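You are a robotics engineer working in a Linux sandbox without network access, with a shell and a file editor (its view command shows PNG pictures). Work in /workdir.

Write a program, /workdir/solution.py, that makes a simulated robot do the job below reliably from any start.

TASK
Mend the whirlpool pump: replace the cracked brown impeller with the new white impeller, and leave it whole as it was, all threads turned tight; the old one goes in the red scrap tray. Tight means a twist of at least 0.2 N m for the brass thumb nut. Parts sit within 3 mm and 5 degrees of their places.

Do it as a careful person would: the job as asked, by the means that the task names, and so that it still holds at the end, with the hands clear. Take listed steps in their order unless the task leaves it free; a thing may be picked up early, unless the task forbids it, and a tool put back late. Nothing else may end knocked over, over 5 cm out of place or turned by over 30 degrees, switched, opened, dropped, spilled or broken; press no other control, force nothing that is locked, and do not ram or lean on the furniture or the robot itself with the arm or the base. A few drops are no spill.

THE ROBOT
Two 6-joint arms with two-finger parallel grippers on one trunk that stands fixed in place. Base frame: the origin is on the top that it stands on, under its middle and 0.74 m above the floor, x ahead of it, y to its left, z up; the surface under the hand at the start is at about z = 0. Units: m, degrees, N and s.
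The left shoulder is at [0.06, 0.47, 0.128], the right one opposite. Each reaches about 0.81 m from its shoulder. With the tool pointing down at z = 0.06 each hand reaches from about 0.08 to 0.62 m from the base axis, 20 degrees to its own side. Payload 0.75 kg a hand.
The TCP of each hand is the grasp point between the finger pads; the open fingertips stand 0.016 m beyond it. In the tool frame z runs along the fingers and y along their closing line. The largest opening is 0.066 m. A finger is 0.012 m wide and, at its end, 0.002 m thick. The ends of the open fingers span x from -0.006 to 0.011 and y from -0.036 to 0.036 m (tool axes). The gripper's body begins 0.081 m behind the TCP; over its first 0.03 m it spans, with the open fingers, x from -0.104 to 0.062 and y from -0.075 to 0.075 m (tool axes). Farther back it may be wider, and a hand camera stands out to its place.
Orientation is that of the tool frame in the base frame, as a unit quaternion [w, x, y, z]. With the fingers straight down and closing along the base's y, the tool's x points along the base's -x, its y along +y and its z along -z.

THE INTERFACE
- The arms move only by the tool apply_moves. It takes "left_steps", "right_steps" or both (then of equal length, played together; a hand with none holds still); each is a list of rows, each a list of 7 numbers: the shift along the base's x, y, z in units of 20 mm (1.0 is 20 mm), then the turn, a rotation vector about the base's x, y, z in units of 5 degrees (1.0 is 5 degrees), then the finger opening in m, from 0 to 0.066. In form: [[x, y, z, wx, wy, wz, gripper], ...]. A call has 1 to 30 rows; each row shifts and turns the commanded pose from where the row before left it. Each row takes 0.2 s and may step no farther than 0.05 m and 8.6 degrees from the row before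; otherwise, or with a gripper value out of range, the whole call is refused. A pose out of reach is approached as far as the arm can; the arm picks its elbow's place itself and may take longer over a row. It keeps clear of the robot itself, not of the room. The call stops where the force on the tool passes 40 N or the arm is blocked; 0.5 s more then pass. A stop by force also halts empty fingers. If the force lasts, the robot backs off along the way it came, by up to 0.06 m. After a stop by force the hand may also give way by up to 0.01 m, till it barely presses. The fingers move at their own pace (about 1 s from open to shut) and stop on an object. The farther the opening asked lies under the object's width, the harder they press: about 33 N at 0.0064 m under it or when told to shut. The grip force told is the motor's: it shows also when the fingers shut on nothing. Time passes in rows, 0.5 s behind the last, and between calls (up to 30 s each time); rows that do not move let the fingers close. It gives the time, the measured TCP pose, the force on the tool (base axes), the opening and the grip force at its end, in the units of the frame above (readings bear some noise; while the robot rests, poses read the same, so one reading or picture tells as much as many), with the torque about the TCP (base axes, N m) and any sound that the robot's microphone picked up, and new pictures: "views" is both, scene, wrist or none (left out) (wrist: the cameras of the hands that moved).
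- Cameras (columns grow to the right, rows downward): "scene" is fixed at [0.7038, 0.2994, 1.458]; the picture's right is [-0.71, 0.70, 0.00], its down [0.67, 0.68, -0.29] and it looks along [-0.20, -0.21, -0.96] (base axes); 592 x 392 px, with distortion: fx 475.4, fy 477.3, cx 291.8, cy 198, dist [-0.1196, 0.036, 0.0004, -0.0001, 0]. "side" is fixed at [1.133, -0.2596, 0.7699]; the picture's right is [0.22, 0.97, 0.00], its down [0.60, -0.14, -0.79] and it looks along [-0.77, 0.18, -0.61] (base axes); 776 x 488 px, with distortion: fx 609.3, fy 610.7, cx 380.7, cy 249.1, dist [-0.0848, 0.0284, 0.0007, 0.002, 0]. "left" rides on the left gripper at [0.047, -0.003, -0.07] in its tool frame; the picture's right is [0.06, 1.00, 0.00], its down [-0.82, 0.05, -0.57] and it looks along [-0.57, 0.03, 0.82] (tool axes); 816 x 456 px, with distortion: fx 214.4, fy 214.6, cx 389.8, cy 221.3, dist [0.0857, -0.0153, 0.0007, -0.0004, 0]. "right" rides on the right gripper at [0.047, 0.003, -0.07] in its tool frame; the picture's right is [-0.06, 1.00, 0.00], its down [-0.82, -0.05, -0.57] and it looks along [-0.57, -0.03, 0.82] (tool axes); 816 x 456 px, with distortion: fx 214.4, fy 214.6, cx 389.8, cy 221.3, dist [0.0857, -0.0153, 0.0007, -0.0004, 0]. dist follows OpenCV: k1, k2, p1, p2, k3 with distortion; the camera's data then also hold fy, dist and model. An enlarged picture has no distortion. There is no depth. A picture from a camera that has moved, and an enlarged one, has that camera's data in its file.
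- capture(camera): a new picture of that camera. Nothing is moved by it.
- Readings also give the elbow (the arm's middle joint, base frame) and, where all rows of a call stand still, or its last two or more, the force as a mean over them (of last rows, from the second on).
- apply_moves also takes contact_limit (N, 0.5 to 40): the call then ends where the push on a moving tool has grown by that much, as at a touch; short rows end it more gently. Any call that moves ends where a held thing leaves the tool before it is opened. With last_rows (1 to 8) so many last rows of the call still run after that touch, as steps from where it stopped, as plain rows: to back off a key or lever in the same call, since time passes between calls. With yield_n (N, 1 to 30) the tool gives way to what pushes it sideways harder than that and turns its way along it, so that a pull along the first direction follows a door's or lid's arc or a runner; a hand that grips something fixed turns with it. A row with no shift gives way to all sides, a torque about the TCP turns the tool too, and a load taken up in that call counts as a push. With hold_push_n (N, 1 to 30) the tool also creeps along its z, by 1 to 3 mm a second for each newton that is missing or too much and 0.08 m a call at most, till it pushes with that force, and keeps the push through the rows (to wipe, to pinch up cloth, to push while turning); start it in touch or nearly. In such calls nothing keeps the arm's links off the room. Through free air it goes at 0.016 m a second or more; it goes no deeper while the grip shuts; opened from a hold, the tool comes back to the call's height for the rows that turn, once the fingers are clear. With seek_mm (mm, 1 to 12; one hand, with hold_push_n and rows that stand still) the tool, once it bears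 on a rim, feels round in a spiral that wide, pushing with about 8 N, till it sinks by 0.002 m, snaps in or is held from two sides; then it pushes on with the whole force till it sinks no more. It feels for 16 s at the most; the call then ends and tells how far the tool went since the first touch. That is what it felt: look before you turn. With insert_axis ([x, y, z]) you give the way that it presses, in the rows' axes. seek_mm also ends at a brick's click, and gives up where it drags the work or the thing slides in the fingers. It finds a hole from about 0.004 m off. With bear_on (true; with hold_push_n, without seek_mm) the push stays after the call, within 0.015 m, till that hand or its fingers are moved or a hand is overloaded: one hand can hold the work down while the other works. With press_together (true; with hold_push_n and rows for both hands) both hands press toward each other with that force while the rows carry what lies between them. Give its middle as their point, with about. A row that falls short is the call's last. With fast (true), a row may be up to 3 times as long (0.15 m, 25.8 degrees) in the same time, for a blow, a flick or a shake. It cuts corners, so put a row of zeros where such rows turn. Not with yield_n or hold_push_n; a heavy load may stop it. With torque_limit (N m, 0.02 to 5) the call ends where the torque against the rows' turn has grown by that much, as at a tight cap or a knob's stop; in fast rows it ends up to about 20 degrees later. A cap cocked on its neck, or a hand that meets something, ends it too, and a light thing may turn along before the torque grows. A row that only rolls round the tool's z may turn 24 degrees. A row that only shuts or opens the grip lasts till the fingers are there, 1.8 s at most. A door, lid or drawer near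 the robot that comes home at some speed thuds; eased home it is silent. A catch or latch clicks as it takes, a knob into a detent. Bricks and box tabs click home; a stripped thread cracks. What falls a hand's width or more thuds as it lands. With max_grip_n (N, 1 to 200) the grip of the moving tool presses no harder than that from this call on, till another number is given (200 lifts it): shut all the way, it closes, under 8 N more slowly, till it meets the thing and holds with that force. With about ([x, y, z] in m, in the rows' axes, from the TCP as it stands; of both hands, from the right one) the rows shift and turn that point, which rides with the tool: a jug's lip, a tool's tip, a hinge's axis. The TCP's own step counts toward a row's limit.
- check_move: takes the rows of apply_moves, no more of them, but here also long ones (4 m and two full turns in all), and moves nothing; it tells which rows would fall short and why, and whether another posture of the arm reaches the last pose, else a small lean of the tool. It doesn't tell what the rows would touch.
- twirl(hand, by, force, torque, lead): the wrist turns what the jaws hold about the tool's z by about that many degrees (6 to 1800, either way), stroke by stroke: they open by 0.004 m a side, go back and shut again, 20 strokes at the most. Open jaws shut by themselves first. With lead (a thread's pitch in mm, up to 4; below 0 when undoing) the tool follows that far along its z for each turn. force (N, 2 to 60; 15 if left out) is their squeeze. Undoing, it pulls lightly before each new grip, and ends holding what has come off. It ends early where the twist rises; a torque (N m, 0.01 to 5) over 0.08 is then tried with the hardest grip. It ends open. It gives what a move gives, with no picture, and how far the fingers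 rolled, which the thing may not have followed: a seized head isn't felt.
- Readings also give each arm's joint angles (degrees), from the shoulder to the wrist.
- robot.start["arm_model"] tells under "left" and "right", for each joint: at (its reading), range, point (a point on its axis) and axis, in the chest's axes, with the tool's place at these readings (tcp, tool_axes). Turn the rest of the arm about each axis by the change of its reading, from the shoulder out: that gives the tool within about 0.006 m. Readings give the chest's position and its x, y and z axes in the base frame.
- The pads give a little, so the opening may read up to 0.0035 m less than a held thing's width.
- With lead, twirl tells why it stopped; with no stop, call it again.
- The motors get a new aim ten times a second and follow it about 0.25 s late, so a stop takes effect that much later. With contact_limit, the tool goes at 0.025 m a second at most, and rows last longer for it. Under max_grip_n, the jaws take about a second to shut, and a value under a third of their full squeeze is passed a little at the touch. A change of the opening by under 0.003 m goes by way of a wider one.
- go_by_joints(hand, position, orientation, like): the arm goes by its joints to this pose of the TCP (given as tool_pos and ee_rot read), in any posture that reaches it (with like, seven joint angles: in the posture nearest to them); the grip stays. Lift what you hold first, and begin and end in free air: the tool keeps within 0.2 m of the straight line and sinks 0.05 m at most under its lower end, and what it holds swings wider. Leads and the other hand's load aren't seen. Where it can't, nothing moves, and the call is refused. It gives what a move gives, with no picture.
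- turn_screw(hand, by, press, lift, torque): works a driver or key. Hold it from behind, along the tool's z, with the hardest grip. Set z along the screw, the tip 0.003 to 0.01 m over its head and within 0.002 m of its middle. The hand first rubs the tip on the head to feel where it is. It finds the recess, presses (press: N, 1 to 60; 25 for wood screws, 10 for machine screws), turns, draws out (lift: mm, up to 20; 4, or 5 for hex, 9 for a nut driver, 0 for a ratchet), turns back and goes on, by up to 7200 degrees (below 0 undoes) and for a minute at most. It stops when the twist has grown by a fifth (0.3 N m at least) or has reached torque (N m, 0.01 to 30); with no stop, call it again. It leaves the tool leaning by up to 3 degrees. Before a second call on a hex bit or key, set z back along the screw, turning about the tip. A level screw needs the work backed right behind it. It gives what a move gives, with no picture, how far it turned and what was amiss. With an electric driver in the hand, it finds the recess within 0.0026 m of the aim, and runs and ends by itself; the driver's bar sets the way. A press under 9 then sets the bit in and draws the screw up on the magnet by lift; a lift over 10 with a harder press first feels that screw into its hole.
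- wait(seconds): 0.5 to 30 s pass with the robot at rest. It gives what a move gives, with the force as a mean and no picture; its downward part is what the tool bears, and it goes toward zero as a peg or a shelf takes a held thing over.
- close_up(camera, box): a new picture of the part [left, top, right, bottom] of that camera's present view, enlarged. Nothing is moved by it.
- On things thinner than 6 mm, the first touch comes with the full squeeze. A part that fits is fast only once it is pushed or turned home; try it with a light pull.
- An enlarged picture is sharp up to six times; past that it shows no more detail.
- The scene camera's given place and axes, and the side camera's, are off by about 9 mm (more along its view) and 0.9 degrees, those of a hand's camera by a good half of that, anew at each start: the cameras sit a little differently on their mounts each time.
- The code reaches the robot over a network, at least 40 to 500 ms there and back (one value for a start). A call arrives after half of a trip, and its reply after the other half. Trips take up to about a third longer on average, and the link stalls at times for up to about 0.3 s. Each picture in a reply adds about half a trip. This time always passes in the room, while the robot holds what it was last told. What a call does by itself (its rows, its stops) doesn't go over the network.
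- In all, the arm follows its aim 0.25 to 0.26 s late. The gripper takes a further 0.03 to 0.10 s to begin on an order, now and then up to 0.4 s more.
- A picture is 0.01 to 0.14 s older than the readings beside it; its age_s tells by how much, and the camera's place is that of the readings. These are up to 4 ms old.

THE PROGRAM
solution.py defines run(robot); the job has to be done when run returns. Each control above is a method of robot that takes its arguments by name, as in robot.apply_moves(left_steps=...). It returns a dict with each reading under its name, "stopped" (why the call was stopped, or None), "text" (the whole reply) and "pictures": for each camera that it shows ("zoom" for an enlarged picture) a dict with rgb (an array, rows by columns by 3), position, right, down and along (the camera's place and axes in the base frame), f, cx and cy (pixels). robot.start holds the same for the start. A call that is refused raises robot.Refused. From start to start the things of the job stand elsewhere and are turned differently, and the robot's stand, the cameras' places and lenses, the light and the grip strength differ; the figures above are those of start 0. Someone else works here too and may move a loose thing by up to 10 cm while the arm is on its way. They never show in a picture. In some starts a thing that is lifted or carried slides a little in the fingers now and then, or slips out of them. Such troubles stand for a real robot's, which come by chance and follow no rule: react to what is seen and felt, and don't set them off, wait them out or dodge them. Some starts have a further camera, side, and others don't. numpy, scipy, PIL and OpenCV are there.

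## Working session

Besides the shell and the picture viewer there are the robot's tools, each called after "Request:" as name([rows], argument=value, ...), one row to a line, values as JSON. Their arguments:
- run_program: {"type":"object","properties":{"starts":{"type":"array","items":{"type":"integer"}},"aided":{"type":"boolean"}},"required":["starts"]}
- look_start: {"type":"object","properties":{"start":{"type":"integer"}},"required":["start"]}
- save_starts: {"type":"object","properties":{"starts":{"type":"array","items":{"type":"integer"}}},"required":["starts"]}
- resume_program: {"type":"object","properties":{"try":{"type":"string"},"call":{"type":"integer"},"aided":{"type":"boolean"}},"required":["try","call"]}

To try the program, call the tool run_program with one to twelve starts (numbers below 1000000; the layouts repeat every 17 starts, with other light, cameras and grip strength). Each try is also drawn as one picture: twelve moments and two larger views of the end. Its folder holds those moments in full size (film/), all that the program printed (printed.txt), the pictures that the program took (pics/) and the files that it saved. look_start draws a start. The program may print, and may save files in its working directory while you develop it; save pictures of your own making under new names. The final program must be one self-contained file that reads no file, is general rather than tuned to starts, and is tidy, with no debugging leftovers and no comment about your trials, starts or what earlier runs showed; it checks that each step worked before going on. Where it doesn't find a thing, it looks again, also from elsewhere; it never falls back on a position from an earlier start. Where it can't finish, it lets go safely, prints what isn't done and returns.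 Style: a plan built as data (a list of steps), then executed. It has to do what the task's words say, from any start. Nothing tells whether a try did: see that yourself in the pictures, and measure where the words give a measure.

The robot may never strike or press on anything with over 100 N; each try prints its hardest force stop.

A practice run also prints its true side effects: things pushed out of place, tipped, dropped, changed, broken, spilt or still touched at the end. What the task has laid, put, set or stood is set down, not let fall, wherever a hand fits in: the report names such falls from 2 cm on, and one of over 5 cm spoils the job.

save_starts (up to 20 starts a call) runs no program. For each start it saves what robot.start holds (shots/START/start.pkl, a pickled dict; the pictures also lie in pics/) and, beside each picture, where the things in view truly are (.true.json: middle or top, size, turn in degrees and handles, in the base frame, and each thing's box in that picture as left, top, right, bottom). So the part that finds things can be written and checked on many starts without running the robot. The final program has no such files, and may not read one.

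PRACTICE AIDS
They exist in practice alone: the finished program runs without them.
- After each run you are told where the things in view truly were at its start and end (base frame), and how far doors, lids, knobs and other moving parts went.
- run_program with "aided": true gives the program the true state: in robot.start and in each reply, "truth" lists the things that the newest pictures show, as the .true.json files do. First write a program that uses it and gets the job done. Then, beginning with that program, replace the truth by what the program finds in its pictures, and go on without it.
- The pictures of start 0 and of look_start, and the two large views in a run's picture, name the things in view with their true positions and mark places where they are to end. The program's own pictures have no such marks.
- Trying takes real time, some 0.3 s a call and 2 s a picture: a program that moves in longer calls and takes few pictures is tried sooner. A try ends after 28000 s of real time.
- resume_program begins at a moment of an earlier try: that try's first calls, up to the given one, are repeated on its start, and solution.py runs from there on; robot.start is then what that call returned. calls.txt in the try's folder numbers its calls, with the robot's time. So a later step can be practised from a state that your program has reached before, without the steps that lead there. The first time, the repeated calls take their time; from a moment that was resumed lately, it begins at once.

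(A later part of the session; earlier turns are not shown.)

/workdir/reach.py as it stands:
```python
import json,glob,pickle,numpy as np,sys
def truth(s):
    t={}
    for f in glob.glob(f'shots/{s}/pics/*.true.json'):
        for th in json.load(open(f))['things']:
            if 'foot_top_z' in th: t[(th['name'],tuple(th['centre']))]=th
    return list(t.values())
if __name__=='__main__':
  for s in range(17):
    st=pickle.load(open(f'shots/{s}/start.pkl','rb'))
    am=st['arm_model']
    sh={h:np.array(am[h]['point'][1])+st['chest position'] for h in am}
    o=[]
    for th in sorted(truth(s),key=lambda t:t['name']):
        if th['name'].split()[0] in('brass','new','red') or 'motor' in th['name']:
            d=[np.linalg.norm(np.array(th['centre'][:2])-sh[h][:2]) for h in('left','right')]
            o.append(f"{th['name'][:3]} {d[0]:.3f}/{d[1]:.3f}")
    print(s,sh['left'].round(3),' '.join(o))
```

```bash
cd /workdir && cat src/e_room.py
```

```text
# ---------------------------------------------------------------- room for the arms

HAND_BALLS = np.array([(0, -55, -96, 22), (0, -20, -96, 22), (0, 20, -96, 22), (0, 55, -96, 22), (-76, 0, -108, 32),
                       (-40, 0, -104, 25), (40, 0, -90, 22), (0, 0, -135, 38), (0, 0, -170, 35)]) * MM
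FINGER_BALLS = np.array([(2, 1, 12, 4), (1, 5, -8, 9), (0, 8, -35, 16), (0, 10, -62, 20)]) * MM
SPINS, LEANS = np.arange(-165.0, 166, 15), np.array([0.0, 10, 20, 30, 40, 45, 50])
LEAFLET_TOP = 0.265


def outside(first, second):
    """The distance from a corner, given the distances from its two faces."""
    return np.hypot(excess(first), excess(second)) + np.minimum(np.maximum(first, second), 0)


class Room:
    """What stands on the table, and the choice of grips, places and routes that keep clear of it."""

    def __init__(self, arms, parts):
        self.arms, self.parts = arms, parts
        self.pump = self.leaflet = self.tray = self.table = self.free = None
        self.floor = LEAFLET_TOP

    def place_pump(self, at):
        self.pump = at
        for part in self.parts:
            if part.on_pump is not None:
                part.at = at @ part.on_pump

    def place_part(self, part, at):
        """Notes where a part was seen. One on the pump tells where that is, and a nut how high it is screwed."""
        if part.on_pump is None:
            part.at = at
            return
        shift = carry(at, UP * part.pinch) - part.middle
        if part.shape is NUT:
            height = np.clip(part.on_pump[2, 3] + shift[2], NUT_TIGHT, NUT_LOOSE + MM)
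            shift[2] -= height - part.on_pump[2, 3]
            part.on_pump = shifted(part.seat, UP * (height - NUT_TIGHT))
        self.place_pump(shifted(self.pump, shift))

    def map_table(self, view, camera):
        """Notes for points all over the table how much bare wood lies round each."""
        points = grid(np.array([0.15, 0, 0]), 0.75, 0.01)
        wood, _ = view.read_off(view.tints["wood"], carry(inverse(camera), points))
        wood = cv2.morphologyEx(wood.astype(np.uint8), cv2.MORPH_CLOSE, np.ones((2, 2), np.uint8))
        self.table = points[::3, ::3].reshape(-1, 3)
        self.free = 0.01 * cv2.distanceTransform(wood, cv2.DIST_L2, 5)[::3, ::3].ravel()

    def drums(self, *skipped):
        """The obstacles as upright drums: x, y, radius and top. The robot's mast and feet come first."""
        drums = [(0, 0, 0.034, 2.0), (0, 0, 0.05, 0.13), *[(*arm.shoulder[:2], 0.11, 0.12) for arm in self.arms]]
        if self.pump is not None:
            x, y, deck = self.pump[:3, 3]
            drums += [(x, y, 0.133, 0.015), (x, y, 0.093, deck - 3 * MM)]
            drums += [(*(self.pump @ stud)[:2, 3], 3 * MM, deck + STUD_TIP) for stud in STUDS]
        if self.tray is not None:
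            drums += [(x, y, 0.008, 0.03) for x, y, _ in carry(self.tray, rectangle(0.074, 0.064, 0, 4))]
        for part in self.parts:
            if part.at is not None and not part.lost and part not in skipped:
                x, y, z = part.at[:3, 3]
                drums += [(x, y, part.radius, z + 0.3 * part.height), (x, y, part.width / 2, z + part.height)]
        return np.array(drums)

    def clearance(self, arm, tools, opening, part=None, laden=False):
        """How far the arm keeps from all but the part, at each of these poses; if laden, with its load."""
        finger = FINGER_BALLS + [0, opening / 2, 0, 0]
        balls = [HAND_BALLS, finger, finger * [1, -1, 1, 1]]
        if laden:
            rim = carry(arm.grasp, circle(arm.load.radius - 0.01, 0.01, 8))
            balls.append(np.column_stack([rim, np.full(8, 0.01)]))
        balls = np.vstack(balls)
        hand = tools[..., None, :3, 3] + balls[:, :3] @ np.swapaxes(tools[..., :3, :3], -1, -2)
        elbow, wrist, _ = arm.skeleton(tools)
        links = [wrist + (elbow - wrist) * k for k in np.linspace(0, 1, 11)]
        links += [elbow + (arm.shoulder - elbow) * k for k in (0.1, 0.2, 0.3, 0.4)]
        centres = np.concatenate([hand, np.stack(links, -2)], -2)
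        drums = self.drums(part, arm.load)
        gaps = outside(lengths(centres[..., None, :2] - drums[:, :2]) - drums[:, 2], centres[..., 2:] - drums[:, 3])
        gaps = gaps.min(-1)
        if self.leaflet is not None:
            x, y, z = np.moveaxis(carry(inverse(self.leaflet), centres), -1, 0)
            front, back = -0.89 * (y + 0.0965) + 0.455 * z, 0.977 * (y - 0.0965) + 0.212 * z
            across = np.where(z > LEAFLET_TOP, np.hypot(y - 0.039, z - LEAFLET_TOP), np.maximum(front, back))
            gaps = np.minimum(gaps, outside(np.abs(x) - 0.21, across) - 0.01)
        gaps = gaps - np.concatenate([balls[:, 3], np.full(len(links), 0.028)])
        return np.minimum(gaps.min(-1), (hand[..., 2] - balls[:, 3]).min(-1) - self.floor)

    def costs(self, arm, tools, opening, rise=0.0, part=None, extra=0.0):
        """What it costs to work at these poses and rise from them; infinite where that can't be done."""
        ends = np.stack([tools, shifted(tools, UP * rise)])
        costs = extra + arm.strain(ends).max(0) + tilt_of(-tools) / 10
        order = np.argsort(costs)
        judged, costs[order[300:]] = order[:300], np.inf
        gaps = self.clearance(arm, ends[:, judged], opening, part).min(0)
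        costs[judged] += np.where(gaps > 0, 100 * excess(0.025 - gaps), np.inf)
        return costs

    def spots(self, part, rest=np.eye(4)):
        """The poses on the free table at which a part can be laid aside, and what speaks against each."""
        drums = self.drums(part)
        taken = (lengths(self.table[:, None, :2] - drums[:, :2]) - drums[:, 2]).min(1)
        spare = np.minimum(self.free, taken) - part.radius
        points, spare = self.table[spare > 0.025], spare[spare > 0.025]
        extra = 5 * lengths((points - self.pump[:3, 3])[:, :2]) + 40 * excess(0.08 - spare)
        turned = np.array([upright((0, 0, 0), yaw) @ rest for yaw in range(0, 360, 30)])
        goals = shifted(np.tile(turned, (len(points), 1, 1, 1)), points[:, None])
        return goals.reshape(-1, 4, 4), np.repeat(extra, len(turned))

    def seats(self, part):
        """The poses in which a part sits in its place on the pump, and what speaks against each."""
        goals = [self.pump @ part.seat @ upright((0, 0, 0), yaw) for yaw in range(0, 360, part.period or 15)]
        return np.array(goals), np.zeros(len(goals))

    def in_tray(self):
        """The poses in which an impeller lies in the middle of the red tray."""
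        goals = [self.tray @ upright(UP * 4 * MM, yaw) for yaw in range(0, 360, 20)]
        return np.array(goals), np.zeros(len(goals))

    def best_goal(self, arm, part, grasp, goals):
        """The cost and the pose of the goal that an arm serves best with a part in this grasp.

        On the pump, the hand camera has to see enough of it: it must not look back, and better not outward.
        """
        poses, extra = goals
        if not len(poses):
            return np.inf, None
        tools = poses @ inverse(grasp)
        if poses[0, 2, 3] > DECK / 2:
            _, yaws, leans = grip_of(tools)
            outward = np.sum(heading(yaws) * (poses - self.pump)[:, :3, 3], 1) / norm(STUDS[0][:3, 3])
            extra = np.where(leans < -12, np.inf, extra + 3 * excess(outward) ** 2)
        costs = self.costs(arm, tools, part.opening, part.rise, part, extra)
        return costs.min(), poses[costs.argmin()]

    def best_grip(self, part, goals, at_work):
        """The arm, yaw and lean with which a part is best taken up to reach one of the goals, or None."""
        options = []
        for arm in self.arms:
            if abs(part.at[2, 2]) > 0.7:
                yaws, leans = bearing(part.middle - arm.shoulder) + SPINS, LEANS
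            else:
                yaws, leans = bearing(part.at[:3, 2]) + np.array([0, 180]), np.arange(-40.0, 56, 5)
            yaws, leans = (values.ravel() for values in np.meshgrid(yaws, leans))
            costs = self.costs(arm, grip_pose(part.middle, yaws, leans), part.opening, part.rise, part,
                               0.7 * (arm is not at_work))
            options += [option for option in zip(costs, [arm] * len(costs), yaws, leans) if np.isfinite(option[0])]
        lowest, best = np.inf, None
        for cost, arm, yaw, lean in sorted(options, key=lambda option: option[0]):
            if cost < lowest:
                grasp = inverse(grip_pose(part.middle, yaw, lean)) @ part.at
                cost += self.best_goal(arm, part, grasp, goals)[0]
                if cost < lowest:
                    lowest, best = cost, (arm, yaw, lean)
        return best

    def stance(self, nut):
        """The arm, the lean and the range of yaws with which a nut is turned in the least time."""
        options, point = [], carry(self.pump @ nut.seat, UP * (nut.pinch + 3 * MM))
        for arm in self.arms:
            yaws = bearing(point - arm.shoulder) + np.arange(-160.0, 161, 5)
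            for lean in (0.0, 10.0, 20.0, 30.0):
                costs = self.costs(arm, grip_pose(point, yaws, lean), STROKE_GAP, 0.03, nut)
                for count in range(8, 27 if lean else len(yaws) + 1):
                    means = np.lib.stride_tricks.sliding_window_view(costs, count).mean(1)
                    first = means.argmin()
                    seconds = 2400 * (0.4 / (7 if lean else 23) + (6 if lean else 3.5) / (5 * count - 5))
                    options.append((seconds + 7 * means[first], arm, lean, yaws[first], yaws[first + count - 1]))
        cost, *stance = min(options, key=lambda option: option[0])
        if not np.isfinite(cost):
            raise Trouble(f"no arm has room to turn {nut.name}")
        return stance

    def vantage(self, arms, point, places):
        """The best arm and pose among those that bring a point to one of these places in the tool's frame."""
        options = []
        for arm in arms:
            tools = grip_pose(np.zeros(3), (bearing(point - arm.shoulder) + SPINS)[:, None], LEANS).reshape(-1, 4, 4)
            tools[:, :3, 3] = point
            tools = np.concatenate([tools @ pose(-np.array(place)) for place in places])
            costs = self.costs(arm, tools, OPEN)
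            options.append((costs.min(), arm, tools[costs.argmin()]))
        cost, arm, tool = min(options, key=lambda option: option[0])
        if not np.isfinite(cost):
            raise Trouble("no arm has room to look there")
        return arm, tool

    def route(self, arm, goal):
        """Poses that lead from the arm's aim to a goal: up, round the shoulder, and down again."""
        def polar(tool):
            point, yaw, lean = grip_of(tool)
            span = point - arm.shoulder
            return np.array([norm(span[:2]), bearing(span), point[2], wrap(yaw - bearing(span)), lean])

        def poses(states):
            radius, waist, height, spin, lean = np.moveaxis(states, -1, 0)
            points = arm.shoulder * [1, 1, 0] + radius[..., None] * heading(waist) + height[..., None] * UP
            return arm.in_reach(grip_pose(points, waist + spin, lean))

        def via(end, radius, height, spin, lean):
            return [min(end[0], radius), end[1], max(end[2], height), end[3] * spin, max(end[4], lean)]

        start, end = polar(arm.as_true(arm.aim)), polar(goal)
        corners = np.array([[start, via(start, *choice), via(end, *choice), end] for choice in product(
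            (1.0, 0.42, 0.34, 0.26), np.arange(0.15, 0.44, 0.035), (1, 0), (-90, 15, 35))])
        legs = np.diff(corners, axis=1)
        rows = np.max([np.hypot(np.hypot(legs[..., 0], legs[..., 2]), np.radians(legs[..., 1]) * corners[:, 1:, 0]) / 0.028,
                       np.hypot(np.abs(legs[..., 1] + legs[..., 3]), legs[..., 4]) / 8], 0)
        tools = poses(corners[:, :3, None] + legs[:, :, None] * np.linspace(0, 1, 13)[:, None])
        gaps = self.clearance(arm, shifted(tools, -0.012 * UP), arm.opening, laden=arm.load is not None)
        ends = min(gaps[0, 0, 0], gaps[0, -1, -1], 0.0)
        blocked = (gaps < ends - 0.004) | (np.isinf(arm.strain(tools)) & np.isfinite(arm.strain(tools[0, 0, 0])))
        costs = np.sum((rows + 1) * (1 + 8 * np.mean(excess(1 - gaps / 0.04) ** 2, 2) + 1000 * blocked.mean(2)), 1)
        best = costs.argmin()
        if blocked[best].sum() > 2:
            raise Trouble(f"the {arm.side} arm finds no free way")
        route = []
        for corner, leg, count in zip(corners[best], legs[best], np.ceil(rows[best]).astype(int)):
            if count:
                route += list(poses(corner + leg * np.minimum(np.arange(1, count + 2) / count, 1)[:, None]))
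        return route[:-1] + [goal]
```

```bash
cd /workdir && cat src/f_eyes.py src/h_plan.py
```

```text
# ---------------------------------------------------------------- finding and measuring

class Bench:
    """The robot at its table: it brings the arms where they are needed and keeps track of where things are."""

    def __init__(self, robot):
        self.robot, self.parts = robot, pump_parts()
        self.arms = [Arm(robot, side) for side in ("left", "right")]
        self.room = Room(self.arms, list(self.parts.values()))
        self.arm, self.pump_measured = None, False

    def go(self, arm, goal):
        """Brings an arm to a pose through free air, after the other one has made way."""
        if arm is not self.arm:
            self.park()
            self.arm = arm
        arm.follow(self.room.route(arm, goal))

    def park(self):
        if self.arm:
            self.go(self.arm, self.arm.parking)
            self.arm = None

    def withdraw(self):
        for arm in sorted(self.arms, key=lambda arm: arm is not self.arm):
            if norm((arm.aim - arm.parking)[:3, 3]) > 0.02:
                self.go(arm, arm.parking)
        self.arm = None

    def prepare(self, arm):
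        """Calibrates an arm's camera over bare wood before that arm first handles something."""
        points = self.room.table[np.argsort(-self.room.free)]
        points = points[np.abs(lengths(points - arm.shoulder) - 0.44) < 0.14]
        for point in points[:30:10]:
            if not arm.calibrated:
                arm.opening = 0.045
                self.go(*self.room.vantage([arm], point, [(-0.04, 0, 0.117)]))
                arm.calibrate()
        if not arm.calibrated:
            raise Trouble(f"the {arm.side} camera doesn't show its fingertips clearly")

    def survey(self):
        """Finds everything in the scene camera's picture, which the pump sets right once a hand has measured it."""
        self.withdraw()
        room, new = self.room, self.parts[NEW]
        view = View(self.robot.capture(camera="scene")["pictures"]["scene"])
        camera, middle = view.pose, np.array([0.25, 0, 0])
        _, pump = search_pattern(view, camera, self.pump_colours(), middle + UP * DECK, 0.6, 0.015, [0])
        if not self.pump_measured:
            room.place_pump(pump)
        elif norm((room.pump - pump)[:2, 3]) < 0.07:
            camera, room.floor = shifted(camera, (room.pump - pump)[:3, 3] * [1, 1, 0]), 0.0
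        else:
            raise Trouble("the scene camera shows the pump elsewhere than the hand camera did")
        room.map_table(view, camera)
        _, room.leaflet = search_pattern(view, camera, LEAFLET_COLOURS, middle, 0.6, 0.025, np.arange(0, 360, 12))
        score, tray = search_pattern(view, camera, TRAY_COLOURS, middle, 0.6, 0.02, np.arange(0, 180, 20))
        room.tray = tray if score > 0.72 else None
        score, new.at = search_pattern(view, camera, IMPELLER_COLOURS, middle, 0.6, 0.01, [0])
        new.lost = score < 0.88

    def pump_colours(self):
        return PUMP_COLOURS if self.parts[LID].on_pump is not None else PUMP_COLOURS[:-1]

    def pump_shape(self):
        """The pump with what is on it just now."""
        closed = self.parts[LID].on_pump is not None
        shape = list(FLANGE if closed else RIM)
        for part in self.parts.values():
            if part.on_pump is not None and not (closed and part.shape is IMPELLER):
                shape += moved(part.shape, part.on_pump)
        return shape + [body for stud in STUDS for body in moved(STUD, stud)]

    def overlook(self):
        """Finds the pump and its turn from high above."""
        room = self.room
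        arms = [self.arm] if self.arm and self.arm.load else self.arms
        arm, tool = room.vantage(arms, room.pump[:3, 3], [(0, 0, 0.2)])
        self.go(arm, tool)
        views, shape = arm.look(), self.pump_shape()
        if arm.load:
            arm.mask(views, arm.load.shape, arm.load.at)
        _, at = search_pattern(views[0], arm.camera, self.pump_colours(), room.pump[:3, 3], 0.15, 0.015, [0])
        guesses = [shifted(at, (at - arm.camera)[:3, 3] * k) for k in (-0.06, -0.03, 0, 0.03, 0.06)]
        at, _ = arm.find(views, [body for body in shape if norm(body.middle[:2]) < MM], guesses, 0.02, (12, 12, 12, 4, 4, 4))
        views = arm.look(at[:3, 3], 0.11)[::-1]
        if arm.load:
            arm.mask(views, arm.load.shape, arm.load.at)
        guesses = [at @ upright((0, 0, 0), yaw) for yaw in range(0, 360, 5)]
        at, _ = arm.find(views, [body for body in shape if norm(body.middle[:2]) > MM], guesses, 0.004, (3, 3, 3, 2, 2, 4))
        at, share = arm.fit(views, shape, at, (6, 6, 6, 3, 3, 3))
        if share < 0.5:
            raise Trouble("the pump can't be made out")
        room.place_pump(arm.level(at))
        self.pump_measured = True

    def see_load(self, arm, views):
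        """Measures how the held part sits in the fingers, where it may have slid or swung, and masks it."""
        part = arm.load
        at, share = arm.fit(views, part.shape, arm.tool @ arm.grasp, part.slack(3, 3))
        if share < 0.62:
            guesses = [arm.tool @ pose([0, 0, PADS + slide], turn([0, swing, 0])) @ pose([0, 0, -PADS]) @ arm.grasp
                       for swing in range(-30, 31, 10) for slide in (-4 * MM, 0, 4 * MM, 8 * MM)]
            at, share = max((at, share), arm.find(views, part.shape, guesses, 0.008, part.slack(3, 5)),
                            key=lambda found: found[1])
        if share > 0.4:
            arm.grasp = inverse(arm.tool) @ at
        arm.mask(views, part.shape, arm.tool @ arm.grasp)

    def see_pump(self, arm, part=None, span=0.0):
        """Measures the pump anew from close by. Gives the pose in its frame of a part that is held or on it."""
        room = self.room
        views = arm.look(part.at[:3, 3] + UP * 0.01 if part and part.shape is NUT and not span else None)
        if arm.load:
            self.see_load(arm, views)
        if span:
            guesses = [room.pump @ upright(UP * z * MM, yaw) for z in (-12, -4, 4, 12) for yaw in (-5, 0, 5)]
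            at, share = arm.find(views, self.pump_shape(), guesses, span, (8, 8, 8, 3, 3, 3))
        else:
            at, share = arm.fit(views, self.pump_shape(), room.pump, (4, 4, 2, 1.5, 1.5, 1.5))
        if share < 0.5:
            if span:
                self.pump_measured = False
                raise Trouble("the pump is not where it was")
            return self.see_pump(arm, part, 0.03)
        seen = arm.load and inverse(at) @ arm.tool @ arm.grasp
        if part and part is not arm.load:
            guesses = [shifted(at @ part.on_pump, UP * z * MM) for z in range(-6, 7, 2)]
            seen, share = arm.find(views, part.shape, guesses, 0.002, part.slack(3, 2))
            seen = inverse(at) @ seen
        room.place_pump(arm.level(at))
        if arm.load:
            arm.load.at = arm.tool @ arm.grasp
        if share < 0.5:
            part.on_pump, part.lost = None, True
            raise Trouble(f"{part.name} is not in its place on the pump")
        if part and part.on_pump is not None and part.shape is NUT:
            room.place_part(part, shifted(part.at, UP * (seen - part.on_pump)[2, 3]))
        return seen

    def see_part(self, arm, part, span=0.0):
        """Measures a part anew where it should be."""
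        views = arm.look(part.middle if part.shape is NUT else None, 0.03 + span)
        for other in self.parts.values():
            if other is not part and other.at is not None and not other.lost and other.shape is NUT:
                arm.mask(views, other.shape, other.at)
        if span:
            yaws = range(-30, 30, 10) if part.period == 60 else (-6, 0, 6) if part.period else (0,)
            guesses = [shifted(part.at, UP * z) @ upright((0, 0, 0), yaw) for z in (-0.006, 0, 0.006) for yaw in yaws]
            at, share = arm.find(views, part.shape, guesses, span, part.slack(6, 3))
        else:
            at, share = arm.fit(views, part.shape, part.at, part.slack(3, 2))
        if share > 0.5:
            self.room.place_part(part, at)
        elif not span:
            self.see_part(arm, part, 0.02)
        elif part.on_pump is not None:
            self.see_pump(arm, part, 0.03)
        else:
            part.lost = True
            raise Trouble(f"{part.name} is not where it should be")

    def see_tray(self, arm):
        """Measures the red tray anew, if the hand camera shows it; tells whether it does."""
        views, old = arm.look(), self.parts[OLD]
        arm.mask(views, old.shape, old.at)
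        score, at = search_pattern(views[0], arm.camera, TRAY_COLOURS, self.room.tray[:3, 3], 0.12, 0.015,
                                   np.arange(0, 180, 15))
        if score > 0.8:
            self.room.tray = at
        return score > 0.8

    def locate(self, part):
        """Looks for a part that is not where it should be."""
        part.at = upright(part.at[:3, 3] * [1, 1, 0], yaw_of(part.at))
        arm, tool = self.room.vantage(self.arms, part.at[:3, 3], [(0.01, 0, 0.16)])
        self.go(arm, tool)
        part.lost = False
        self.see_part(arm, part, 0.1)


# ---------------------------------------------------------------- the plan

PLAN = [
    ("find the things on the table", Job.survey),
    ("look the pump over", Job.overlook),
    ("map the table", Job.survey),
    *[(f"unscrew {nut} and lay it aside", Job.lay_aside, nut) for nut in NUTS],
    ("lift the cover off and lay it aside", Job.lay_aside, LID),
    ("pull the brown impeller off and put it in the red tray", Job.scrap, OLD),
    ("push the white impeller onto the shaft", Job.fit_impeller, NEW),
    ("put the cover back", Job.fit_cover, LID),
    *[(f"screw {nut} on tight", Job.screw_on, nut) for nut in NUTS],
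    ("take the hands away", Job.withdraw),
]
ATTEMPTS = 6


def attempt(job, action, *arguments):
    """Takes one action; tells whether it worked, and prints why if it didn't."""
    try:
        action(job, *arguments)
    except (Trouble, job.robot.Refused) as trouble:
        print(f"  {trouble}")
        return False
    return True


def run(robot):
    job = Job(robot)
    for number, (title, action, *arguments) in enumerate(PLAN):
        print(title)
        for _ in range(ATTEMPTS):
            if attempt(job, action, *arguments):
                break
            attempt(job, Job.recover)
        else:
            attempt(job, Job.give_up)
            print("Not done:", "; ".join(step[0] for step in PLAN[number:]))
            return
    print("The pump is mended.")
```

```bash
cd /workdir && cat src/g_job.py
```

```text
# ---------------------------------------------------------------- handling

TIGHT, TIGHT_ENOUGH = 0.38, 0.27
HOVER = 0.028
FEELING = [(0, 0), (0, 0), (0.9, 0), (-0.9, 0), (0, 0.9), (0, -0.9), (1.8, 0), (-1.8, 0)]


class Strokes:
    """The turning of a nut by a hand that swings to and fro between two yaws.

    An upright hand only rolls its wrist. A leaning one needs the whole arm for it, and strays by an amount that
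    is measured beforehand at some of the yaws.
    """

    def __init__(self, arm, lean, first, last):
        self.arm, self.lean, self.first, self.last = arm, lean, first, last
        self.span, self.start = abs(last - first), None
        self.strays = np.zeros((5, 6))

    def aim(self, yaw):
        if not self.lean:
            return self.start @ upright((0, 0, 0), self.first - yaw)
        point = self.start[:3, 3] + PADS * self.start[:3, 2]
        swung = pose(point, turn(UP * (yaw - self.first))) @ pose(-point) @ self.start
        share, marks = abs(yaw - self.first) / self.span, np.linspace(0, 1, len(self.strays))
        return displaced(swung, -np.array([np.interp(share, marks, column) for column in self.strays.T]))

    def sweep(self, start, end, pace=23.0):
        count = max(1, int(np.ceil(abs(end - start) / (7.0 if self.lean else pace))))
        return np.array([self.aim(yaw) for yaw in np.linspace(start, end, count + 1)])

    def forth(self, press=0.0, pace=23.0, torque_limit=None):
        """Grips and turns, pressing down by so much; tells whether the torque limit ended the stroke."""
        aims = shifted(self.sweep(self.first, self.last, pace), -UP * press)
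        ended = self.arm.send([SHUT, *aims] if press else [SHUT, *aims[1:]], torque_limit)
        if self.arm.width < 0.018:
            raise Trouble("the fingers have no nut between them")
        if press and not ended:
            self.arm.send([self.aim(self.last)])
        return ended

    def back(self, yaw):
        """Opens and swings back: upright round the nut, leaning over it."""
        arm, aims = self.arm, self.sweep(yaw, self.first)
        if self.lean:
            arm.send([STROKE_GAP, *shifted(aims, UP * HOVER), *arm.run_up(shifted(self.start, UP * HOVER)),
                      *between(shifted(self.start, UP * HOVER), self.start, 0.01)])
        else:
            arm.send([STROKE_GAP, *aims[1:]])

    def draw_tight(self, free):
        """Turns on in small steps from where a stroke was ended. Gives the yaw reached and the torque gained."""
        arm = self.arm
        yaw = self.first + wrap(grip_of(arm.tool)[1] - (self.first + self.last) / 2) - self.span / 2
        arm.reset(arm.in_reach(self.aim(yaw)))
        for _ in range(10):
            if yaw < self.last - 3 or arm.torque - free > TIGHT:
                break
            yaw -= 2
            arm.send([self.aim(yaw)])
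        return yaw, arm.torque - free


class Job(Bench):
    """The steps of the repair. Each can be taken up again from wherever a trouble has left it."""

    def approach(self, arm, part, yaw, lean):
        """Brings the open hand over a part and measures it; tells whether it is about where it was thought to be."""
        self.prepare(arm)
        planned, arm.opening = part.at, part.opening
        self.go(arm, grip_pose(part.middle + UP * part.rise, yaw, lean))
        if part.on_pump is None:
            self.see_part(arm, part, 0.03)
        else:
            self.see_pump(arm, part, 0.03)
        return norm((part.at - planned)[:2, 3]) < 0.025

    def hover(self, arm, part, yaw, lean):
        """Holds the fingertips just above a part, exactly over it."""
        for _ in range(4):
            arm.settle(grip_pose(part.middle + UP * (part.rise - 0.018), yaw, lean))
            self.see_part(arm, part)
            if norm((grip_of(arm.tool)[0] - part.middle)[:2]) < 1.5 * MM:
                return

    def straddle(self, arm, part, yaw, lean):
        """Sets the open fingers round a part, coming straight down."""
        for _ in range(3):
            self.hover(arm, part, yaw, lean)
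            arm.rise((part.middle - grip_of(arm.tool)[0])[2])
            self.see_part(arm, part)
            if norm((grip_of(arm.tool)[0] - part.middle)[:2]) < 3 * MM:
                return
            arm.rise(part.rise)
        raise Trouble(f"the fingers do not get round {part.name}")

    def pick(self, part, goals):
        """Takes up a part, if possible in a grip that suits one of the goals."""
        room = self.room
        for _ in range(3):
            if part.lost:
                self.locate(part)
            grip = room.best_grip(part, goals, self.arm) or room.best_grip(part, room.spots(part), self.arm)
            if grip is None:
                raise Trouble(f"no arm can take {part.name}")
            arm, yaw, lean = grip
            if self.approach(arm, part, yaw, lean):
                break
        self.straddle(arm, part, yaw, lean)
        arm.send([SHUT])
        if abs(arm.width - part.width) > 0.005:
            raise Trouble(f"the fingers did not close on {part.name}")
        gripped, mounted, part.on_pump = arm.aim, part.on_pump, None
        arm.load, arm.grasp = part, inverse(arm.tool) @ part.at
        if mounted is not None:
            rest = NUT_LOOSE if part.shape is NUT else part.seat[2, 3]
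            if not arm.pull(0.009, 24) or self.see_pump(arm, part)[2, 3] < rest + 2.5 * MM:
                arm.send(between(arm.aim, gripped, 0.01))
                part.on_pump, part.thread = mounted, 500
                self.let_go(arm)
                raise Trouble(f"{part.name} does not come off")
        arm.rise(part.rise - (0.015 if mounted is not None else 0))

    def let_go(self, arm):
        """Takes the load off the hand, opens it and draws it up."""
        part, arm.load = arm.load, None
        arm.send([pose(arm.leading(arm.tool)[:3, 3], arm.aim[:3, :3]), part.opening])
        arm.rise(part.rise)

    def put_down(self, part, goals):
        """Sets the held part down at the best of the goals and sees that it is there."""
        arm = self.arm
        self.see_load(arm, arm.look())
        cost, goal = self.room.best_goal(arm, part, arm.grasp, goals)
        if not np.isfinite(cost):
            raise Trouble(f"there is no room to put {part.name} down")
        self.go(arm, shifted(goal, UP * part.rise) @ inverse(arm.grasp))
        self.see_load(arm, arm.look())
        arm.follow(between(arm.as_true(arm.aim), shifted(goal, UP * 0.008) @ inverse(arm.grasp), 0.012))
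        arm.note_lag()
        if not arm.press(0.033, 4, 3 * MM):
            raise Trouble(f"nothing bears {part.name}")
        self.let_go(arm)
        self.see_part(arm, part, 0.012)

    def fetch(self, part, goals):
        """Gets a part into a hand so that it can reach one of the goals; by way of the table if need be."""
        for _ in range(5):
            arm = self.arm
            if not arm or arm.load is not part:
                self.pick(part, goals)
            elif np.isfinite(self.room.best_goal(arm, part, arm.grasp, goals)[0]):
                return
            else:
                self.put_down(part, self.room.spots(part))
        raise Trouble(f"{part.name} can't be brought where it belongs")

    def align(self, part, place, tolerance):
        """Holds the part in the hand at a pose of the pump's frame."""
        arm = self.arm
        for _ in range(4):
            arm.settle(self.room.pump @ place @ inverse(arm.grasp), tolerance, 4)
            miss = (self.see_pump(arm, part) - place)[:3, 3]
            if norm(miss[:2]) < tolerance and abs(miss[2]) < 3 * MM:
                return

    def slip_on(self, part, tip, rest, force, tolerance):
        """Lowers a part over its studs or its shaft, from their tip to where it rests, and leaves it there."""
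        room = self.room
        self.fetch(part, room.seats(part))
        arm = self.arm
        self.see_load(arm, arm.look())
        _, goal = room.best_goal(arm, part, arm.grasp, room.seats(part))
        seat = shifted(inverse(room.pump) @ goal, -UP * part.seat[2, 3])
        hover = room.pump @ shifted(seat, UP * (tip + 0.03)) @ inverse(arm.grasp)
        if part.name == LID:
            sides = np.array([hover @ pose([0, side, 0]) for side in (-0.06, 0.06)])
            hover = sides[room.costs(arm, sides, part.width, part=part).argmin()]
        self.go(arm, hover)
        self.see_pump(arm, part, 0.03)
        if part.name == LID:
            self.go(arm, room.pump @ shifted(seat, UP * (tip + 0.03)) @ inverse(arm.grasp))
            arm.settle(room.pump @ shifted(seat, UP * (tip + 0.012)) @ inverse(arm.grasp), tries=1)
        for ahead, left in FEELING:
            yaw = grip_of(inverse(room.pump) @ arm.tool)[1]
            offset = (ahead * heading(yaw) + left * heading(yaw + 90)) * MM
            self.align(part, shifted(seat, offset + UP * (tip + 0.005)), tolerance)
            arm.press(tip - rest + 0.022, force)
            height = self.see_pump(arm, part)[2, 3]
            if height < tip - 0.003 and height > rest + 0.002:
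                arm.press(height - rest + 0.005, force / 2)
                height = self.see_pump(arm, part)[2, 3]
            if height < rest + 0.004:
                part.on_pump = shifted(seat, UP * rest)
                self.let_go(arm)
                return
            arm.rise(tip - height + 0.03)
        raise Trouble(f"{part.name} does not go on")

    def check_seat(self, part):
        """Sees that a part sits in its place on the pump."""
        seen = inverse(part.on_pump) @ self.see_pump(self.arm, part)
        if norm(seen[:3, 3]) > 2.2 * MM or tilt_of(seen) > 3.5 or abs(yaw_of(seen)) > 4:
            part.on_pump = part.on_pump @ seen
            raise Trouble(f"{part.name} does not sit right")

    def set_round(self, nut, way):
        """Sets the open fingers round a nut, ready to turn it counterclockwise (1) or clockwise (-1)."""
        for _ in range(3):
            arm, lean, *yaws = self.room.stance(nut)
            strokes = Strokes(arm, lean, *yaws[::way])
            if self.approach(arm, nut, strokes.first, lean):
                break
        if lean:
            self.rehearse(nut, strokes)
        self.straddle(arm, nut, strokes.first, lean)
        strokes.start = arm.aim
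        return strokes

    def rehearse(self, nut, strokes):
        """Swings a leaning hand once over the nut, and measures how it strays from it."""
        arm, lean = strokes.arm, strokes.lean
        self.hover(arm, nut, strokes.first, lean)
        strokes.start, yaws, strays = arm.aim, np.linspace(strokes.first, strokes.last, len(strokes.strays)), []
        for before, yaw in zip([None, *yaws], yaws):
            if before is not None:
                arm.send(strokes.sweep(before, yaw)[1:])
                self.see_part(arm, nut, 0.008)
            strays.append(offset(arm.tool, grip_pose(nut.middle, yaw, lean)))
        arm.send(strokes.sweep(strokes.last, strokes.first)[1:])
        strokes.strays = np.array(strays) - strays[0]
        self.see_part(arm, nut, 0.008)

    def recentre(self, nut, strokes):
        """Measures how high a nut is screwed, and brings the hand back to its middle."""
        self.see_part(strokes.arm, nut, 0.006)
        miss = grip_of(strokes.arm.tool)[0] - nut.middle
        strokes.start = shifted(strokes.start, -np.clip(miss * [0.7, 0.7, 0.5], -3 * MM, 3 * MM))
        if not strokes.lean:
            strokes.arm.send([strokes.start])
        return nut.on_pump[2, 3]

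    def unscrew(self, nut):
        strokes = self.set_round(nut, 1)
        for count in range(80):
            strokes.forth()
            strokes.back(strokes.last)
            nut.thread -= strokes.span
            if nut.thread <= 0 or count % int(np.ceil(300 / strokes.span)) == 0:
                if self.recentre(nut, strokes) < NUT_LOOSE - 2 * MM:
                    nut.thread = max(nut.thread, 360)
            if nut.thread <= 0:
                break
        self.leave(nut)

    def tighten(self, nut):
        strokes = self.set_round(nut, -1)
        arm, height, free = strokes.arm, nut.on_pump[2, 3], [0.05]
        for count in range(int(5000 / strokes.span)):
            yaw, torque = strokes.last, 0.0
            if strokes.forth(3 * MM * (height > NUT_LOOSE - MM), 23 if height > NUT_TIGHT + 2.5 * MM else 12, 0.15):
                yaw, torque = strokes.draw_tight(np.median(free))
            else:
                free.append(arm.torque)
            strokes.back(yaw)
            if torque > TIGHT_ENOUGH:
                break
            if count % int(np.ceil(300 / strokes.span)) == 0:
                height = self.recentre(nut, strokes)
        self.leave(nut)
        height = self.see_pump(arm, nut, 0.008)[2, 3]
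        if torque <= TIGHT_ENOUGH or height > NUT_TIGHT + 2.5 * MM:
            nut.thread = 400 + (NUT_LOOSE - height) / MM * 400
            raise Trouble(f"{nut.name} does not screw down")

    def leave(self, nut):
        self.arm.opening = nut.opening
        self.arm.rise(nut.rise)

    # ---- the steps of the plan

    def lay_aside(self, name):
        part = self.parts[name]
        if part.on_pump is not None and part.thread > 0 and part.shape is NUT:
            self.unscrew(part)
        self.fetch(part, self.room.spots(part))
        self.put_down(part, self.room.spots(part))

    def scrap(self, name):
        part, room = self.parts[name], self.room
        self.fetch(part, room.in_tray())
        arm = self.arm
        self.go(*room.vantage([arm], room.tray[:3, 3], [(0.02, side, 0.18) for side in (-0.13, 0.13)]))
        self.see_load(arm, arm.look())
        if not self.see_tray(arm):
            raise Trouble("the red tray is not where it was")
        self.put_down(part, room.in_tray())
        self.go(*room.vantage([arm], room.tray[:3, 3], [(0.01, 0, 0.16)]))
        self.see_part(arm, part, 0.015)
        if not self.see_tray(arm) or norm((part.at - room.tray)[:2, 3]) > 0.04 or tilt_of(part.at) > 12:
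            raise Trouble(f"{name} does not lie in the tray")

    def fit_impeller(self, name):
        part = self.parts[name]
        self.slip_on(part, SHAFT_TIP, part.seat[2, 3], 20, 0.7 * MM)
        self.check_seat(part)

    def fit_cover(self, name):
        part = self.parts[name]
        self.slip_on(part, STUD_TIP, 0.0, 12, 0.7 * MM)
        self.check_seat(part)

    def screw_on(self, name):
        nut = self.parts[name]
        if nut.on_pump is not None and nut.thread > 0:
            self.unscrew(nut)
        if nut.on_pump is None:
            self.slip_on(nut, STUD_TIP, NUT_LOOSE, 8, 0.45 * MM)
        self.tighten(nut)

    # ---- after a trouble

    def recover(self):
        """Frees the hand from whatever it touches, and finds the pump again if that is lost."""
        arm = self.arm
        if arm:
            if not arm.load:
                arm.send([min(max(arm.width + 0.015, 0.045), OPEN)])
            arm.rise(0.045)
        if self.room.pump is not None and not self.pump_measured:
            self.overlook()

    def give_up(self):
        """Sets down what is still held, and takes the hands away."""
        if self.arm and self.arm.load:
            self.put_down(self.arm.load, self.room.spots(self.arm.load))
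        self.withdraw()
```

```bash
cd /workdir && cat fake.py && cat exp/dev.py && cat exp/short.py && cat ov.py && ls exp runs
```

```text
# offline stand-in for the robot: perfect vision, crude contacts; checks logic, row limits and planning
from vt2 import *
import vt,time,sys,io,contextlib
exec(open('/workdir/reach.py').read().split("if __name__")[0])
G=vt.__dict__
from vt import *
def scenefile(n):
    for d in sorted(glob.glob('runs/011_start*')+[d for d in glob.glob('runs/*_start*') if int(d[5:8])>=17]):
        f=[f for f in sorted(glob.glob(d+'/pics/0*_scene.png')) if '000_' not in f]
        if f and int(d.split('start')[1])%17==n: return f[0]
    return f'shots/{n}/pics/000_scene.png'
class Refused(Exception): pass
class Fake:
    Refused=Refused
    def __init__(s,n,seed=0,move=False):
        s.start=pickle.load(open(f'shots/{n}/start.pkl','rb'));s.n=n;s.t=0;s.rng=np.random.default_rng(seed)
        T=truth(n);g=lambda k:[t for t in T if k in t['name']]
        U=lambda t,z:upright([*t['centre'][:2],z],t['yaw'])
        s.pump=U(g('motor')[0],DECK);s.leaf=U(g('leaflet')[0],0);w=g('white')[0];s.white=U(w,w['centre'][2]-.016)
        s.scene=View(loadpic(scenefile(n)))
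        s.tray=U(g('red')[0],0) if g('red') else SP(s.scene,s.scene.pose,TRAY_COLOURS,np.array([.25,0,0]),.6,.02,np.arange(0,180,20))[1]
        s.parts=pump_parts()
        for p in s.parts.values(): p.at=s.pump@p.seat if p.on_pump is not None else s.white
        s.cmd={h:toolpose(s.start,h) for h in('left','right')};s.w={h:.066 for h in s.cmd};s.held={h:None for h in s.cmd};s.act=dict(s.cmd);s.tq=0;s.calls=0;s.pics=0;s.note=[]
    def stud(s,p):
        return p.shape is NUT and min(norm((s.pump@k-p.at)[:2,3]) for k in STUDS)<.003 and .13<p.at[2,3]<DECK+.0211
    def reply(s,h,stopped=None,text=''):
        r={'time_s':s.t,'stopped':stopped,'text':text}
        for k in s.cmd:
            x,y,z,w=Rotation.from_matrix(s.act[k][:3,:3]).as_quat()
            r.update({k+'_tool_pos':s.act[k][:3,3].tolist(),k+'_ee_rot':[w,x,y,z],k+'_width':s.w[k],k+'_joint angles':[0]*7,k+'_force':[0,0,(s.act[k][2,3]-s.cmd[k][2,3])*2000],k+'_wrist_torque':[0,0,s.tq]})
        return r
    def apply_moves(s,left_steps=None,right_steps=None,torque_limit=None):
        h='left' if left_steps else 'right';rows=left_steps or right_steps;assert 1<=len(rows)<=30;s.calls+=1;s.t+=.9;arm=[a for a in s.job.arms if a.side==h][0]
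        for r in rows:
            d,w=np.array(r[:3])*.02,np.array(r[3:6])*5;c=s.cmd[h];s.t+=.2
            assert norm(d)<=.05 and 0<=r[6]<=.066 and (norm(w)<=8.6 or(norm(w)<=24 and norm(d)<1e-6 and norm(np.cross(w,c[:3,2]))<1e-3)),r
            s.cmd[h]=c=pose(c[:3,3]+d,turn(w)@c[:3,:3]);s.act[h]=c.copy()
            if np.isinf(arm.strain(c)): s.note.append(f'strain@{s.t:.0f}{h[0]}{np.round([*grip_of(c)[0],*grip_of(c)[1:]],2).tolist()}') if not s.note or not s.note[-1].startswith('strain') else 0
            g=s.job.room.clearance(arm,c,r[6],None,False) if 0 else 0
            if r[6]>.03:
                s.w[h]=r[6];s.held[h]=None;s.tq=0
            elif not s.held[h]:
                s.t+=.6;p=min(s.parts.values(),key=lambda p:norm(p.middle-grip_of(c)[0]))
                if norm(p.middle-grip_of(c)[0])<.012: s.held[h]=[p,inverse(c)@p.at];s.w[h]=p.width
                else: s.w[h]=0
            if s.held[h]:
                p,g=s.held[h];at=c@g
                if s.stud(p):
                    dy=wrap(yaw_of(at)-yaw_of(p.at));z=p.at[2,3]-DECK
                    if z<NUT_LOOSE-1e-5 or (abs(dy)>1 and z<NUT_LOOSE+1e-5):
                        z=min(z+dy/360*MM*.96,NUT_LOOSE);p.at=upright([*p.at[:2,3],DECK+max(z,NUT_TIGHT)],yaw_of(at))
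                        if z<NUT_TIGHT:
                            s.tq+=.2
                            if torque_limit: s.tq=0;return s.reply(h,'the torque grew')
                        continue
                r_=norm((at-s.pump)[:2,3]);low=0 if r_>.1 else DECK+(NUT_LOOSE if p.shape is NUT else p.seat[2,3])
                up=max(0,low-at[2,3]);s.act[h]=shifted(c,UP*up);p.at=s.act[h]@g
        return s.reply(h)
    def go_by_joints(s,hand,position,orientation,like):
        w,x,y,z=orientation;n=pose(position,Rotation.from_quat([x,y,z,w]).as_matrix());assert norm(turn_vector(n@inverse(s.cmd[hand])))<3,turn_vector(n@inverse(s.cmd[hand]))
        s.cmd[hand]=s.act[hand]=n;return s.reply(hand)
    def capture(s,camera):
        s.pics+=1;return {'pictures':{'scene':loadpic(scenefile(s.n))}}
SP=G['search_pattern']
def sp(view,camera,pattern,middle,*a):
    return 1.0,(F.leaf if pattern is LEAFLET_COLOURS else F.tray if pattern is TRAY_COLOURS else F.parts[NEW].at if pattern is IMPELLER_COLOURS else upright(F.pump[:3,3])).copy()
def fit(arm,views,shape,guess,slack):
    if shape is NUT or shape is IMPELLER or shape is COVER:
        p=min([p for p in F.parts.values() if p.shape is shape],key=lambda p:norm((p.at-guess)[:3,3]))
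        if norm((p.at-guess)[:3,3])>.03: return guess,.1
        per=p.period or .01;d=yaw_of(inverse(p.at)@guess)
        return p.at@upright((0,0,0),round(d/per)*per),.8
    return F.pump.copy(),.8
def look(arm,point=None,radius=0): F.pics+=1+(point is not None);F.t+=.6;return [None]
def cal(arm): arm.calibrated=True;return 1
G['search_pattern']=sp;Arm.fit=fit;Arm.find=lambda arm,v,shape,gs,span,sl:fit(arm,v,shape,gs[len(gs)//2],sl);Arm.look=look;Arm.mask=lambda*a:None;Arm.calibrate=cal
init=Job.__init__
def ji(self,robot): init(self,robot);robot.job=self
Job.__init__=ji
def spy(cls,name,fmt):
    f=getattr(cls,name)
    def g(self,*a,**k):
        r=f(self,*a,**k);m=fmt(self,a,r)
        if m: F.note.append(m)
        return r
    setattr(cls,name,g)
spy(Room,'stance',lambda s,a,r:f"T{r[0].side[0]}{r[1]:.0f}/{r[3]-r[2]:.0f}")
spy(Room,'best_grip',lambda s,a,r:f"G{a[0].name[4:7]}:{r[0].side[0]}{r[2]:.0f},{wrap(r[1]-bearing(a[0].middle-r[0].shoulder)):.0f}" if r else 'Gnone')
spy(Job,'put_down',lambda s,a,r:f"P({a[0].at[0,3]:.2f},{a[0].at[1,3]:.2f})")
def rt(s,a,r):
    g=s.clearance(a[0],shifted(np.array(r),-.012*UP),a[0].opening,laden=a[0].load is not None).min()
    return f'gap{g*1000:.0f}' if g<.005 and s.floor==0 else ''
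spy(Room,'route',rt)
if __name__=='__main__':
  for n in map(int,sys.argv[1:]) if sys.argv[1:] else range(17):
    F=Fake(n);t=time.time();out=io.StringIO()
    try:
        with contextlib.redirect_stdout(out): G['run'](F)
    finally: print(n,f'{F.t:.0f}s calls {F.calls} pics {F.pics} cpu {time.time()-t:.0f}',' '.join(F.note),[l for l in out.getvalue().split('\n') if l.startswith(('  ','Not'))][:8],flush=True)


# ---- development logging (not part of the final program)
import pickle,time
np.set_printoptions(precision=4,suppress=True,linewidth=200)
REC=[];LOG=[];NOW={'p':0,'t':0,'n':0,'depth':0}
def mm(v): return ' '.join(f'{x*1000:.1f}' for x in v)
def ps(at): return f"[{mm(at[:3,3])}] y{yaw_of(at):.1f} ax({np.degrees(np.arcsin(at[0,2])):.1f},{np.degrees(np.arcsin(at[1,2])):.1f})"+(' DOWN' if at[2,2]<0 else '')
def say(*a): LOG.append(f"{NOW['n']:4d} {NOW['t']:6.1f} "+' '*NOW['depth']+' '.join(map(str,a)))
class Proxy:
    def __init__(s,robot): s.r=robot;s.start=robot.start;s.Refused=robot.Refused
    def __getattr__(s,k):
        f=getattr(s.r,k)
        def g(**kw):
            NOW['n']+=1;r=f(**kw);NOW['t']=r.get('time_s',NOW['t'])
            for p in (r.get('pictures') or {}).values(): p['call']=NOW['p'];NOW['p']+=1
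            if k=='capture' and r.get('truth'):
                T=[f"{t['name'].split()[-1][:4]} {mm(t['centre']).replace('.0','')} y{t['yaw']:.0f} t{t['tilt']:.0f}" for t in r['truth'] if 'yaw' in t and 'tilt' in t]
                new=[t for t in T if t not in NOW.setdefault('T',[])];NOW['T']=(NOW['T']+new)[-14:]
                if new: say('TRUTH',' | '.join(new))
            return r
        return g
_vi=View.__init__
def vi(s,p): _vi(s,p);s.call=p.get('call')
View.__init__=vi
_note=Arm.note
def note(a,r):
    _note(a,r);a.fresh=True
Arm.note=note
_send=Arm.send
def send(a,moves,torque_limit=None):
    try: return _send(a,moves,torque_limit)
    finally:
        r=a.reply;_,y,l=grip_of(a.tool);h=[x for x in r['text'].split('\n') if 'heard' in x]
        say(f">{a.side[0]} {len(moves)} p[{mm(a.read[:3,3])}] y{y:.0f} l{l:.0f} lag[{mm((a.read-a.aim)[:3,3])}] {turn_vector(a.read@inverse(a.aim)).round(1)} w{a.width*1000:.1f} F{r[a.side+'_force']} T{a.torque:.2f}",(r['stopped'] or '')[:90],*h)
Arm.send=send
def plain(shape): return [('L',b.profile,b.place,b.facets,b.arc) if isinstance(b,Lathe) else ('R',b.ends,b.count,b.sign) for b in shape]
def tag(shape): return 'nut' if shape is NUT else 'imp' if shape is IMPELLER else 'cov' if shape is COVER else f'pump{len(shape)}'
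_fit=Arm.fit
def fit(a,views,shape,guess,slack):
    at,share=_fit(a,views,shape,guess,slack)
    REC.append(dict(n=NOW['n'],tag=tag(shape),views=[(v.call,cv2.imencode('.png',v.hidden)[1]) for v in views],shape=plain(shape),camera=a.camera,guess=guess,slack=slack,at=at,share=share,tool=a.tool,width=a.width))
    say(f"#{len(REC)-1} {tag(shape)} {share:.2f} {ps(at)}");return at,share
Arm.fit=fit
_sp=search_pattern
def search_pattern(view,camera,pattern,*a):
    r=_sp(view,camera,pattern,*a);say('pattern',pattern[0][1],len(pattern),f'{r[0]:.2f}',ps(r[1]));return r
def show(x):
    if isinstance(x,Part): return x.name[4:]
    if isinstance(x,Arm): return x.side
    if isinstance(x,np.ndarray): return ps(x) if x.shape==(4,4) else ''
    if isinstance(x,(float,np.floating)): return f'{x:.4g}'
    if isinstance(x,(list,tuple)): return '('+' '.join(show(y) for y in x[:5])+')'
    return str(x) if isinstance(x,(int,str,bool)) else ''
def spy(cls,name,enter=True,result=False):
    f=getattr(cls,name)
    def g(s,*a,**k):
        if enter: say(name.upper(),*[show(x) for x in a if not isinstance(x,(list,tuple))]);NOW['depth']+=1
        try: r=f(s,*a,**k)
        except Trouble as e:
            if not hasattr(e,'said'): e.said=1;say('!!TROUBLE',e);print(f"   (call {NOW['n']}, t {NOW['t']})")
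            raise
        finally: NOW['depth']-=enter
        if result and r is not None: say('=',name,show(r))
        return r
    setattr(cls,name,g)
for n in 'survey overlook lay_aside scrap fit_impeller fit_cover screw_on withdraw pick rehearse put_down slip_on align check_seat set_round unscrew tighten recover give_up locate let_go'.split():
    if hasattr(Job,n): spy(Job,n)
for n in ('see_pump','recentre'): spy(Job,n,False,True)
for n in ('stance','best_grip'): spy(Room,n,False,True)
spy(Strokes,'draw_tight',True,True);spy(Arm,'calibrate',False,True)
_lv=Arm.level
def lv(a,at):
    r=_lv(a,at);say('twist',turn_vector(a.twist).round(1));return r
Arm.level=lv
_run=run
def run(robot):
    t=time.time()
    try: _run(Proxy(robot))
    finally:
        open('log.txt','w').write('\n'.join(LOG)+'\n');pickle.dump(REC,open('rec.pkl','wb'));print('sim',NOW['t'],'real',round(time.time()-t),'cpu',round(time.process_time()))

PLAN=PLAN[:4]
# overlays of recorded fits: python3 ov.py RUN idx idx ...  (idx or idx.z for the zoom)
from vt2 import *
from vt import *
def unplain(p): return [Lathe(*b[1:]) if b[0]=='L' else Ridge(*(b[1]/MM),b[2],b[3]) for b in p]
def rundir(run): return glob.glob(f'/workdir/runs/{run}*')[0]
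def views_of(run,r):
    vs=[]
    for call,h in r['views']:
        v=View(loadpic(sorted([f for f in glob.glob(f'{rundir(run)}/pics/*.png') if '/000_' not in f],key=lambda f:int(f.split('/')[-1].split('_')[0]))[call]));v.hidden=cv2.imdecode(h,0);vs.append(v)
    return vs
if __name__=='__main__':
    run=sys.argv[1];R=pickle.load(open(rundir(run)+'/rec.pkl','rb'));ims=[]
    for a in sys.argv[2:]:
        r=R[int(a.split('.')[0])];v=views_of(run,r)[-1 if '.' in a else 0]
        im=draw(v,unplain(r['shape']),inverse(r['camera'])@r['at']);im=cv2.resize(im,(816,456));cv2.putText(im,f"{a} {r['tag']} {r['share']:.2f}",(5,22),0,.7,(255,255,0),2);ims.append(im)
    save(ims,2 if len(ims)>1 else 1)
exp:
dbg.py
dev.py
e1.py
e2.py
e3.py
e4.py
e5.py
kin.py
lib0.py
settle.py
short.py

runs:
002_start0
003_start0
004_start0
005_start0
006_start0
007_start0
008_start0
009_start0
010_start0
011_start17
011_start18
011_start19
011_start20
011_start21
011_start22
011_start23
011_start24
011_start25
011_start26
011_start27
011_start28
012_start0
013_start0
014_start0
015_start0
016_start0
017_start12
017_start13
017_start14
017_start15
018_start0
018_start14
018_start5
018_start6
019_start0
019_start14
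019_start5
```

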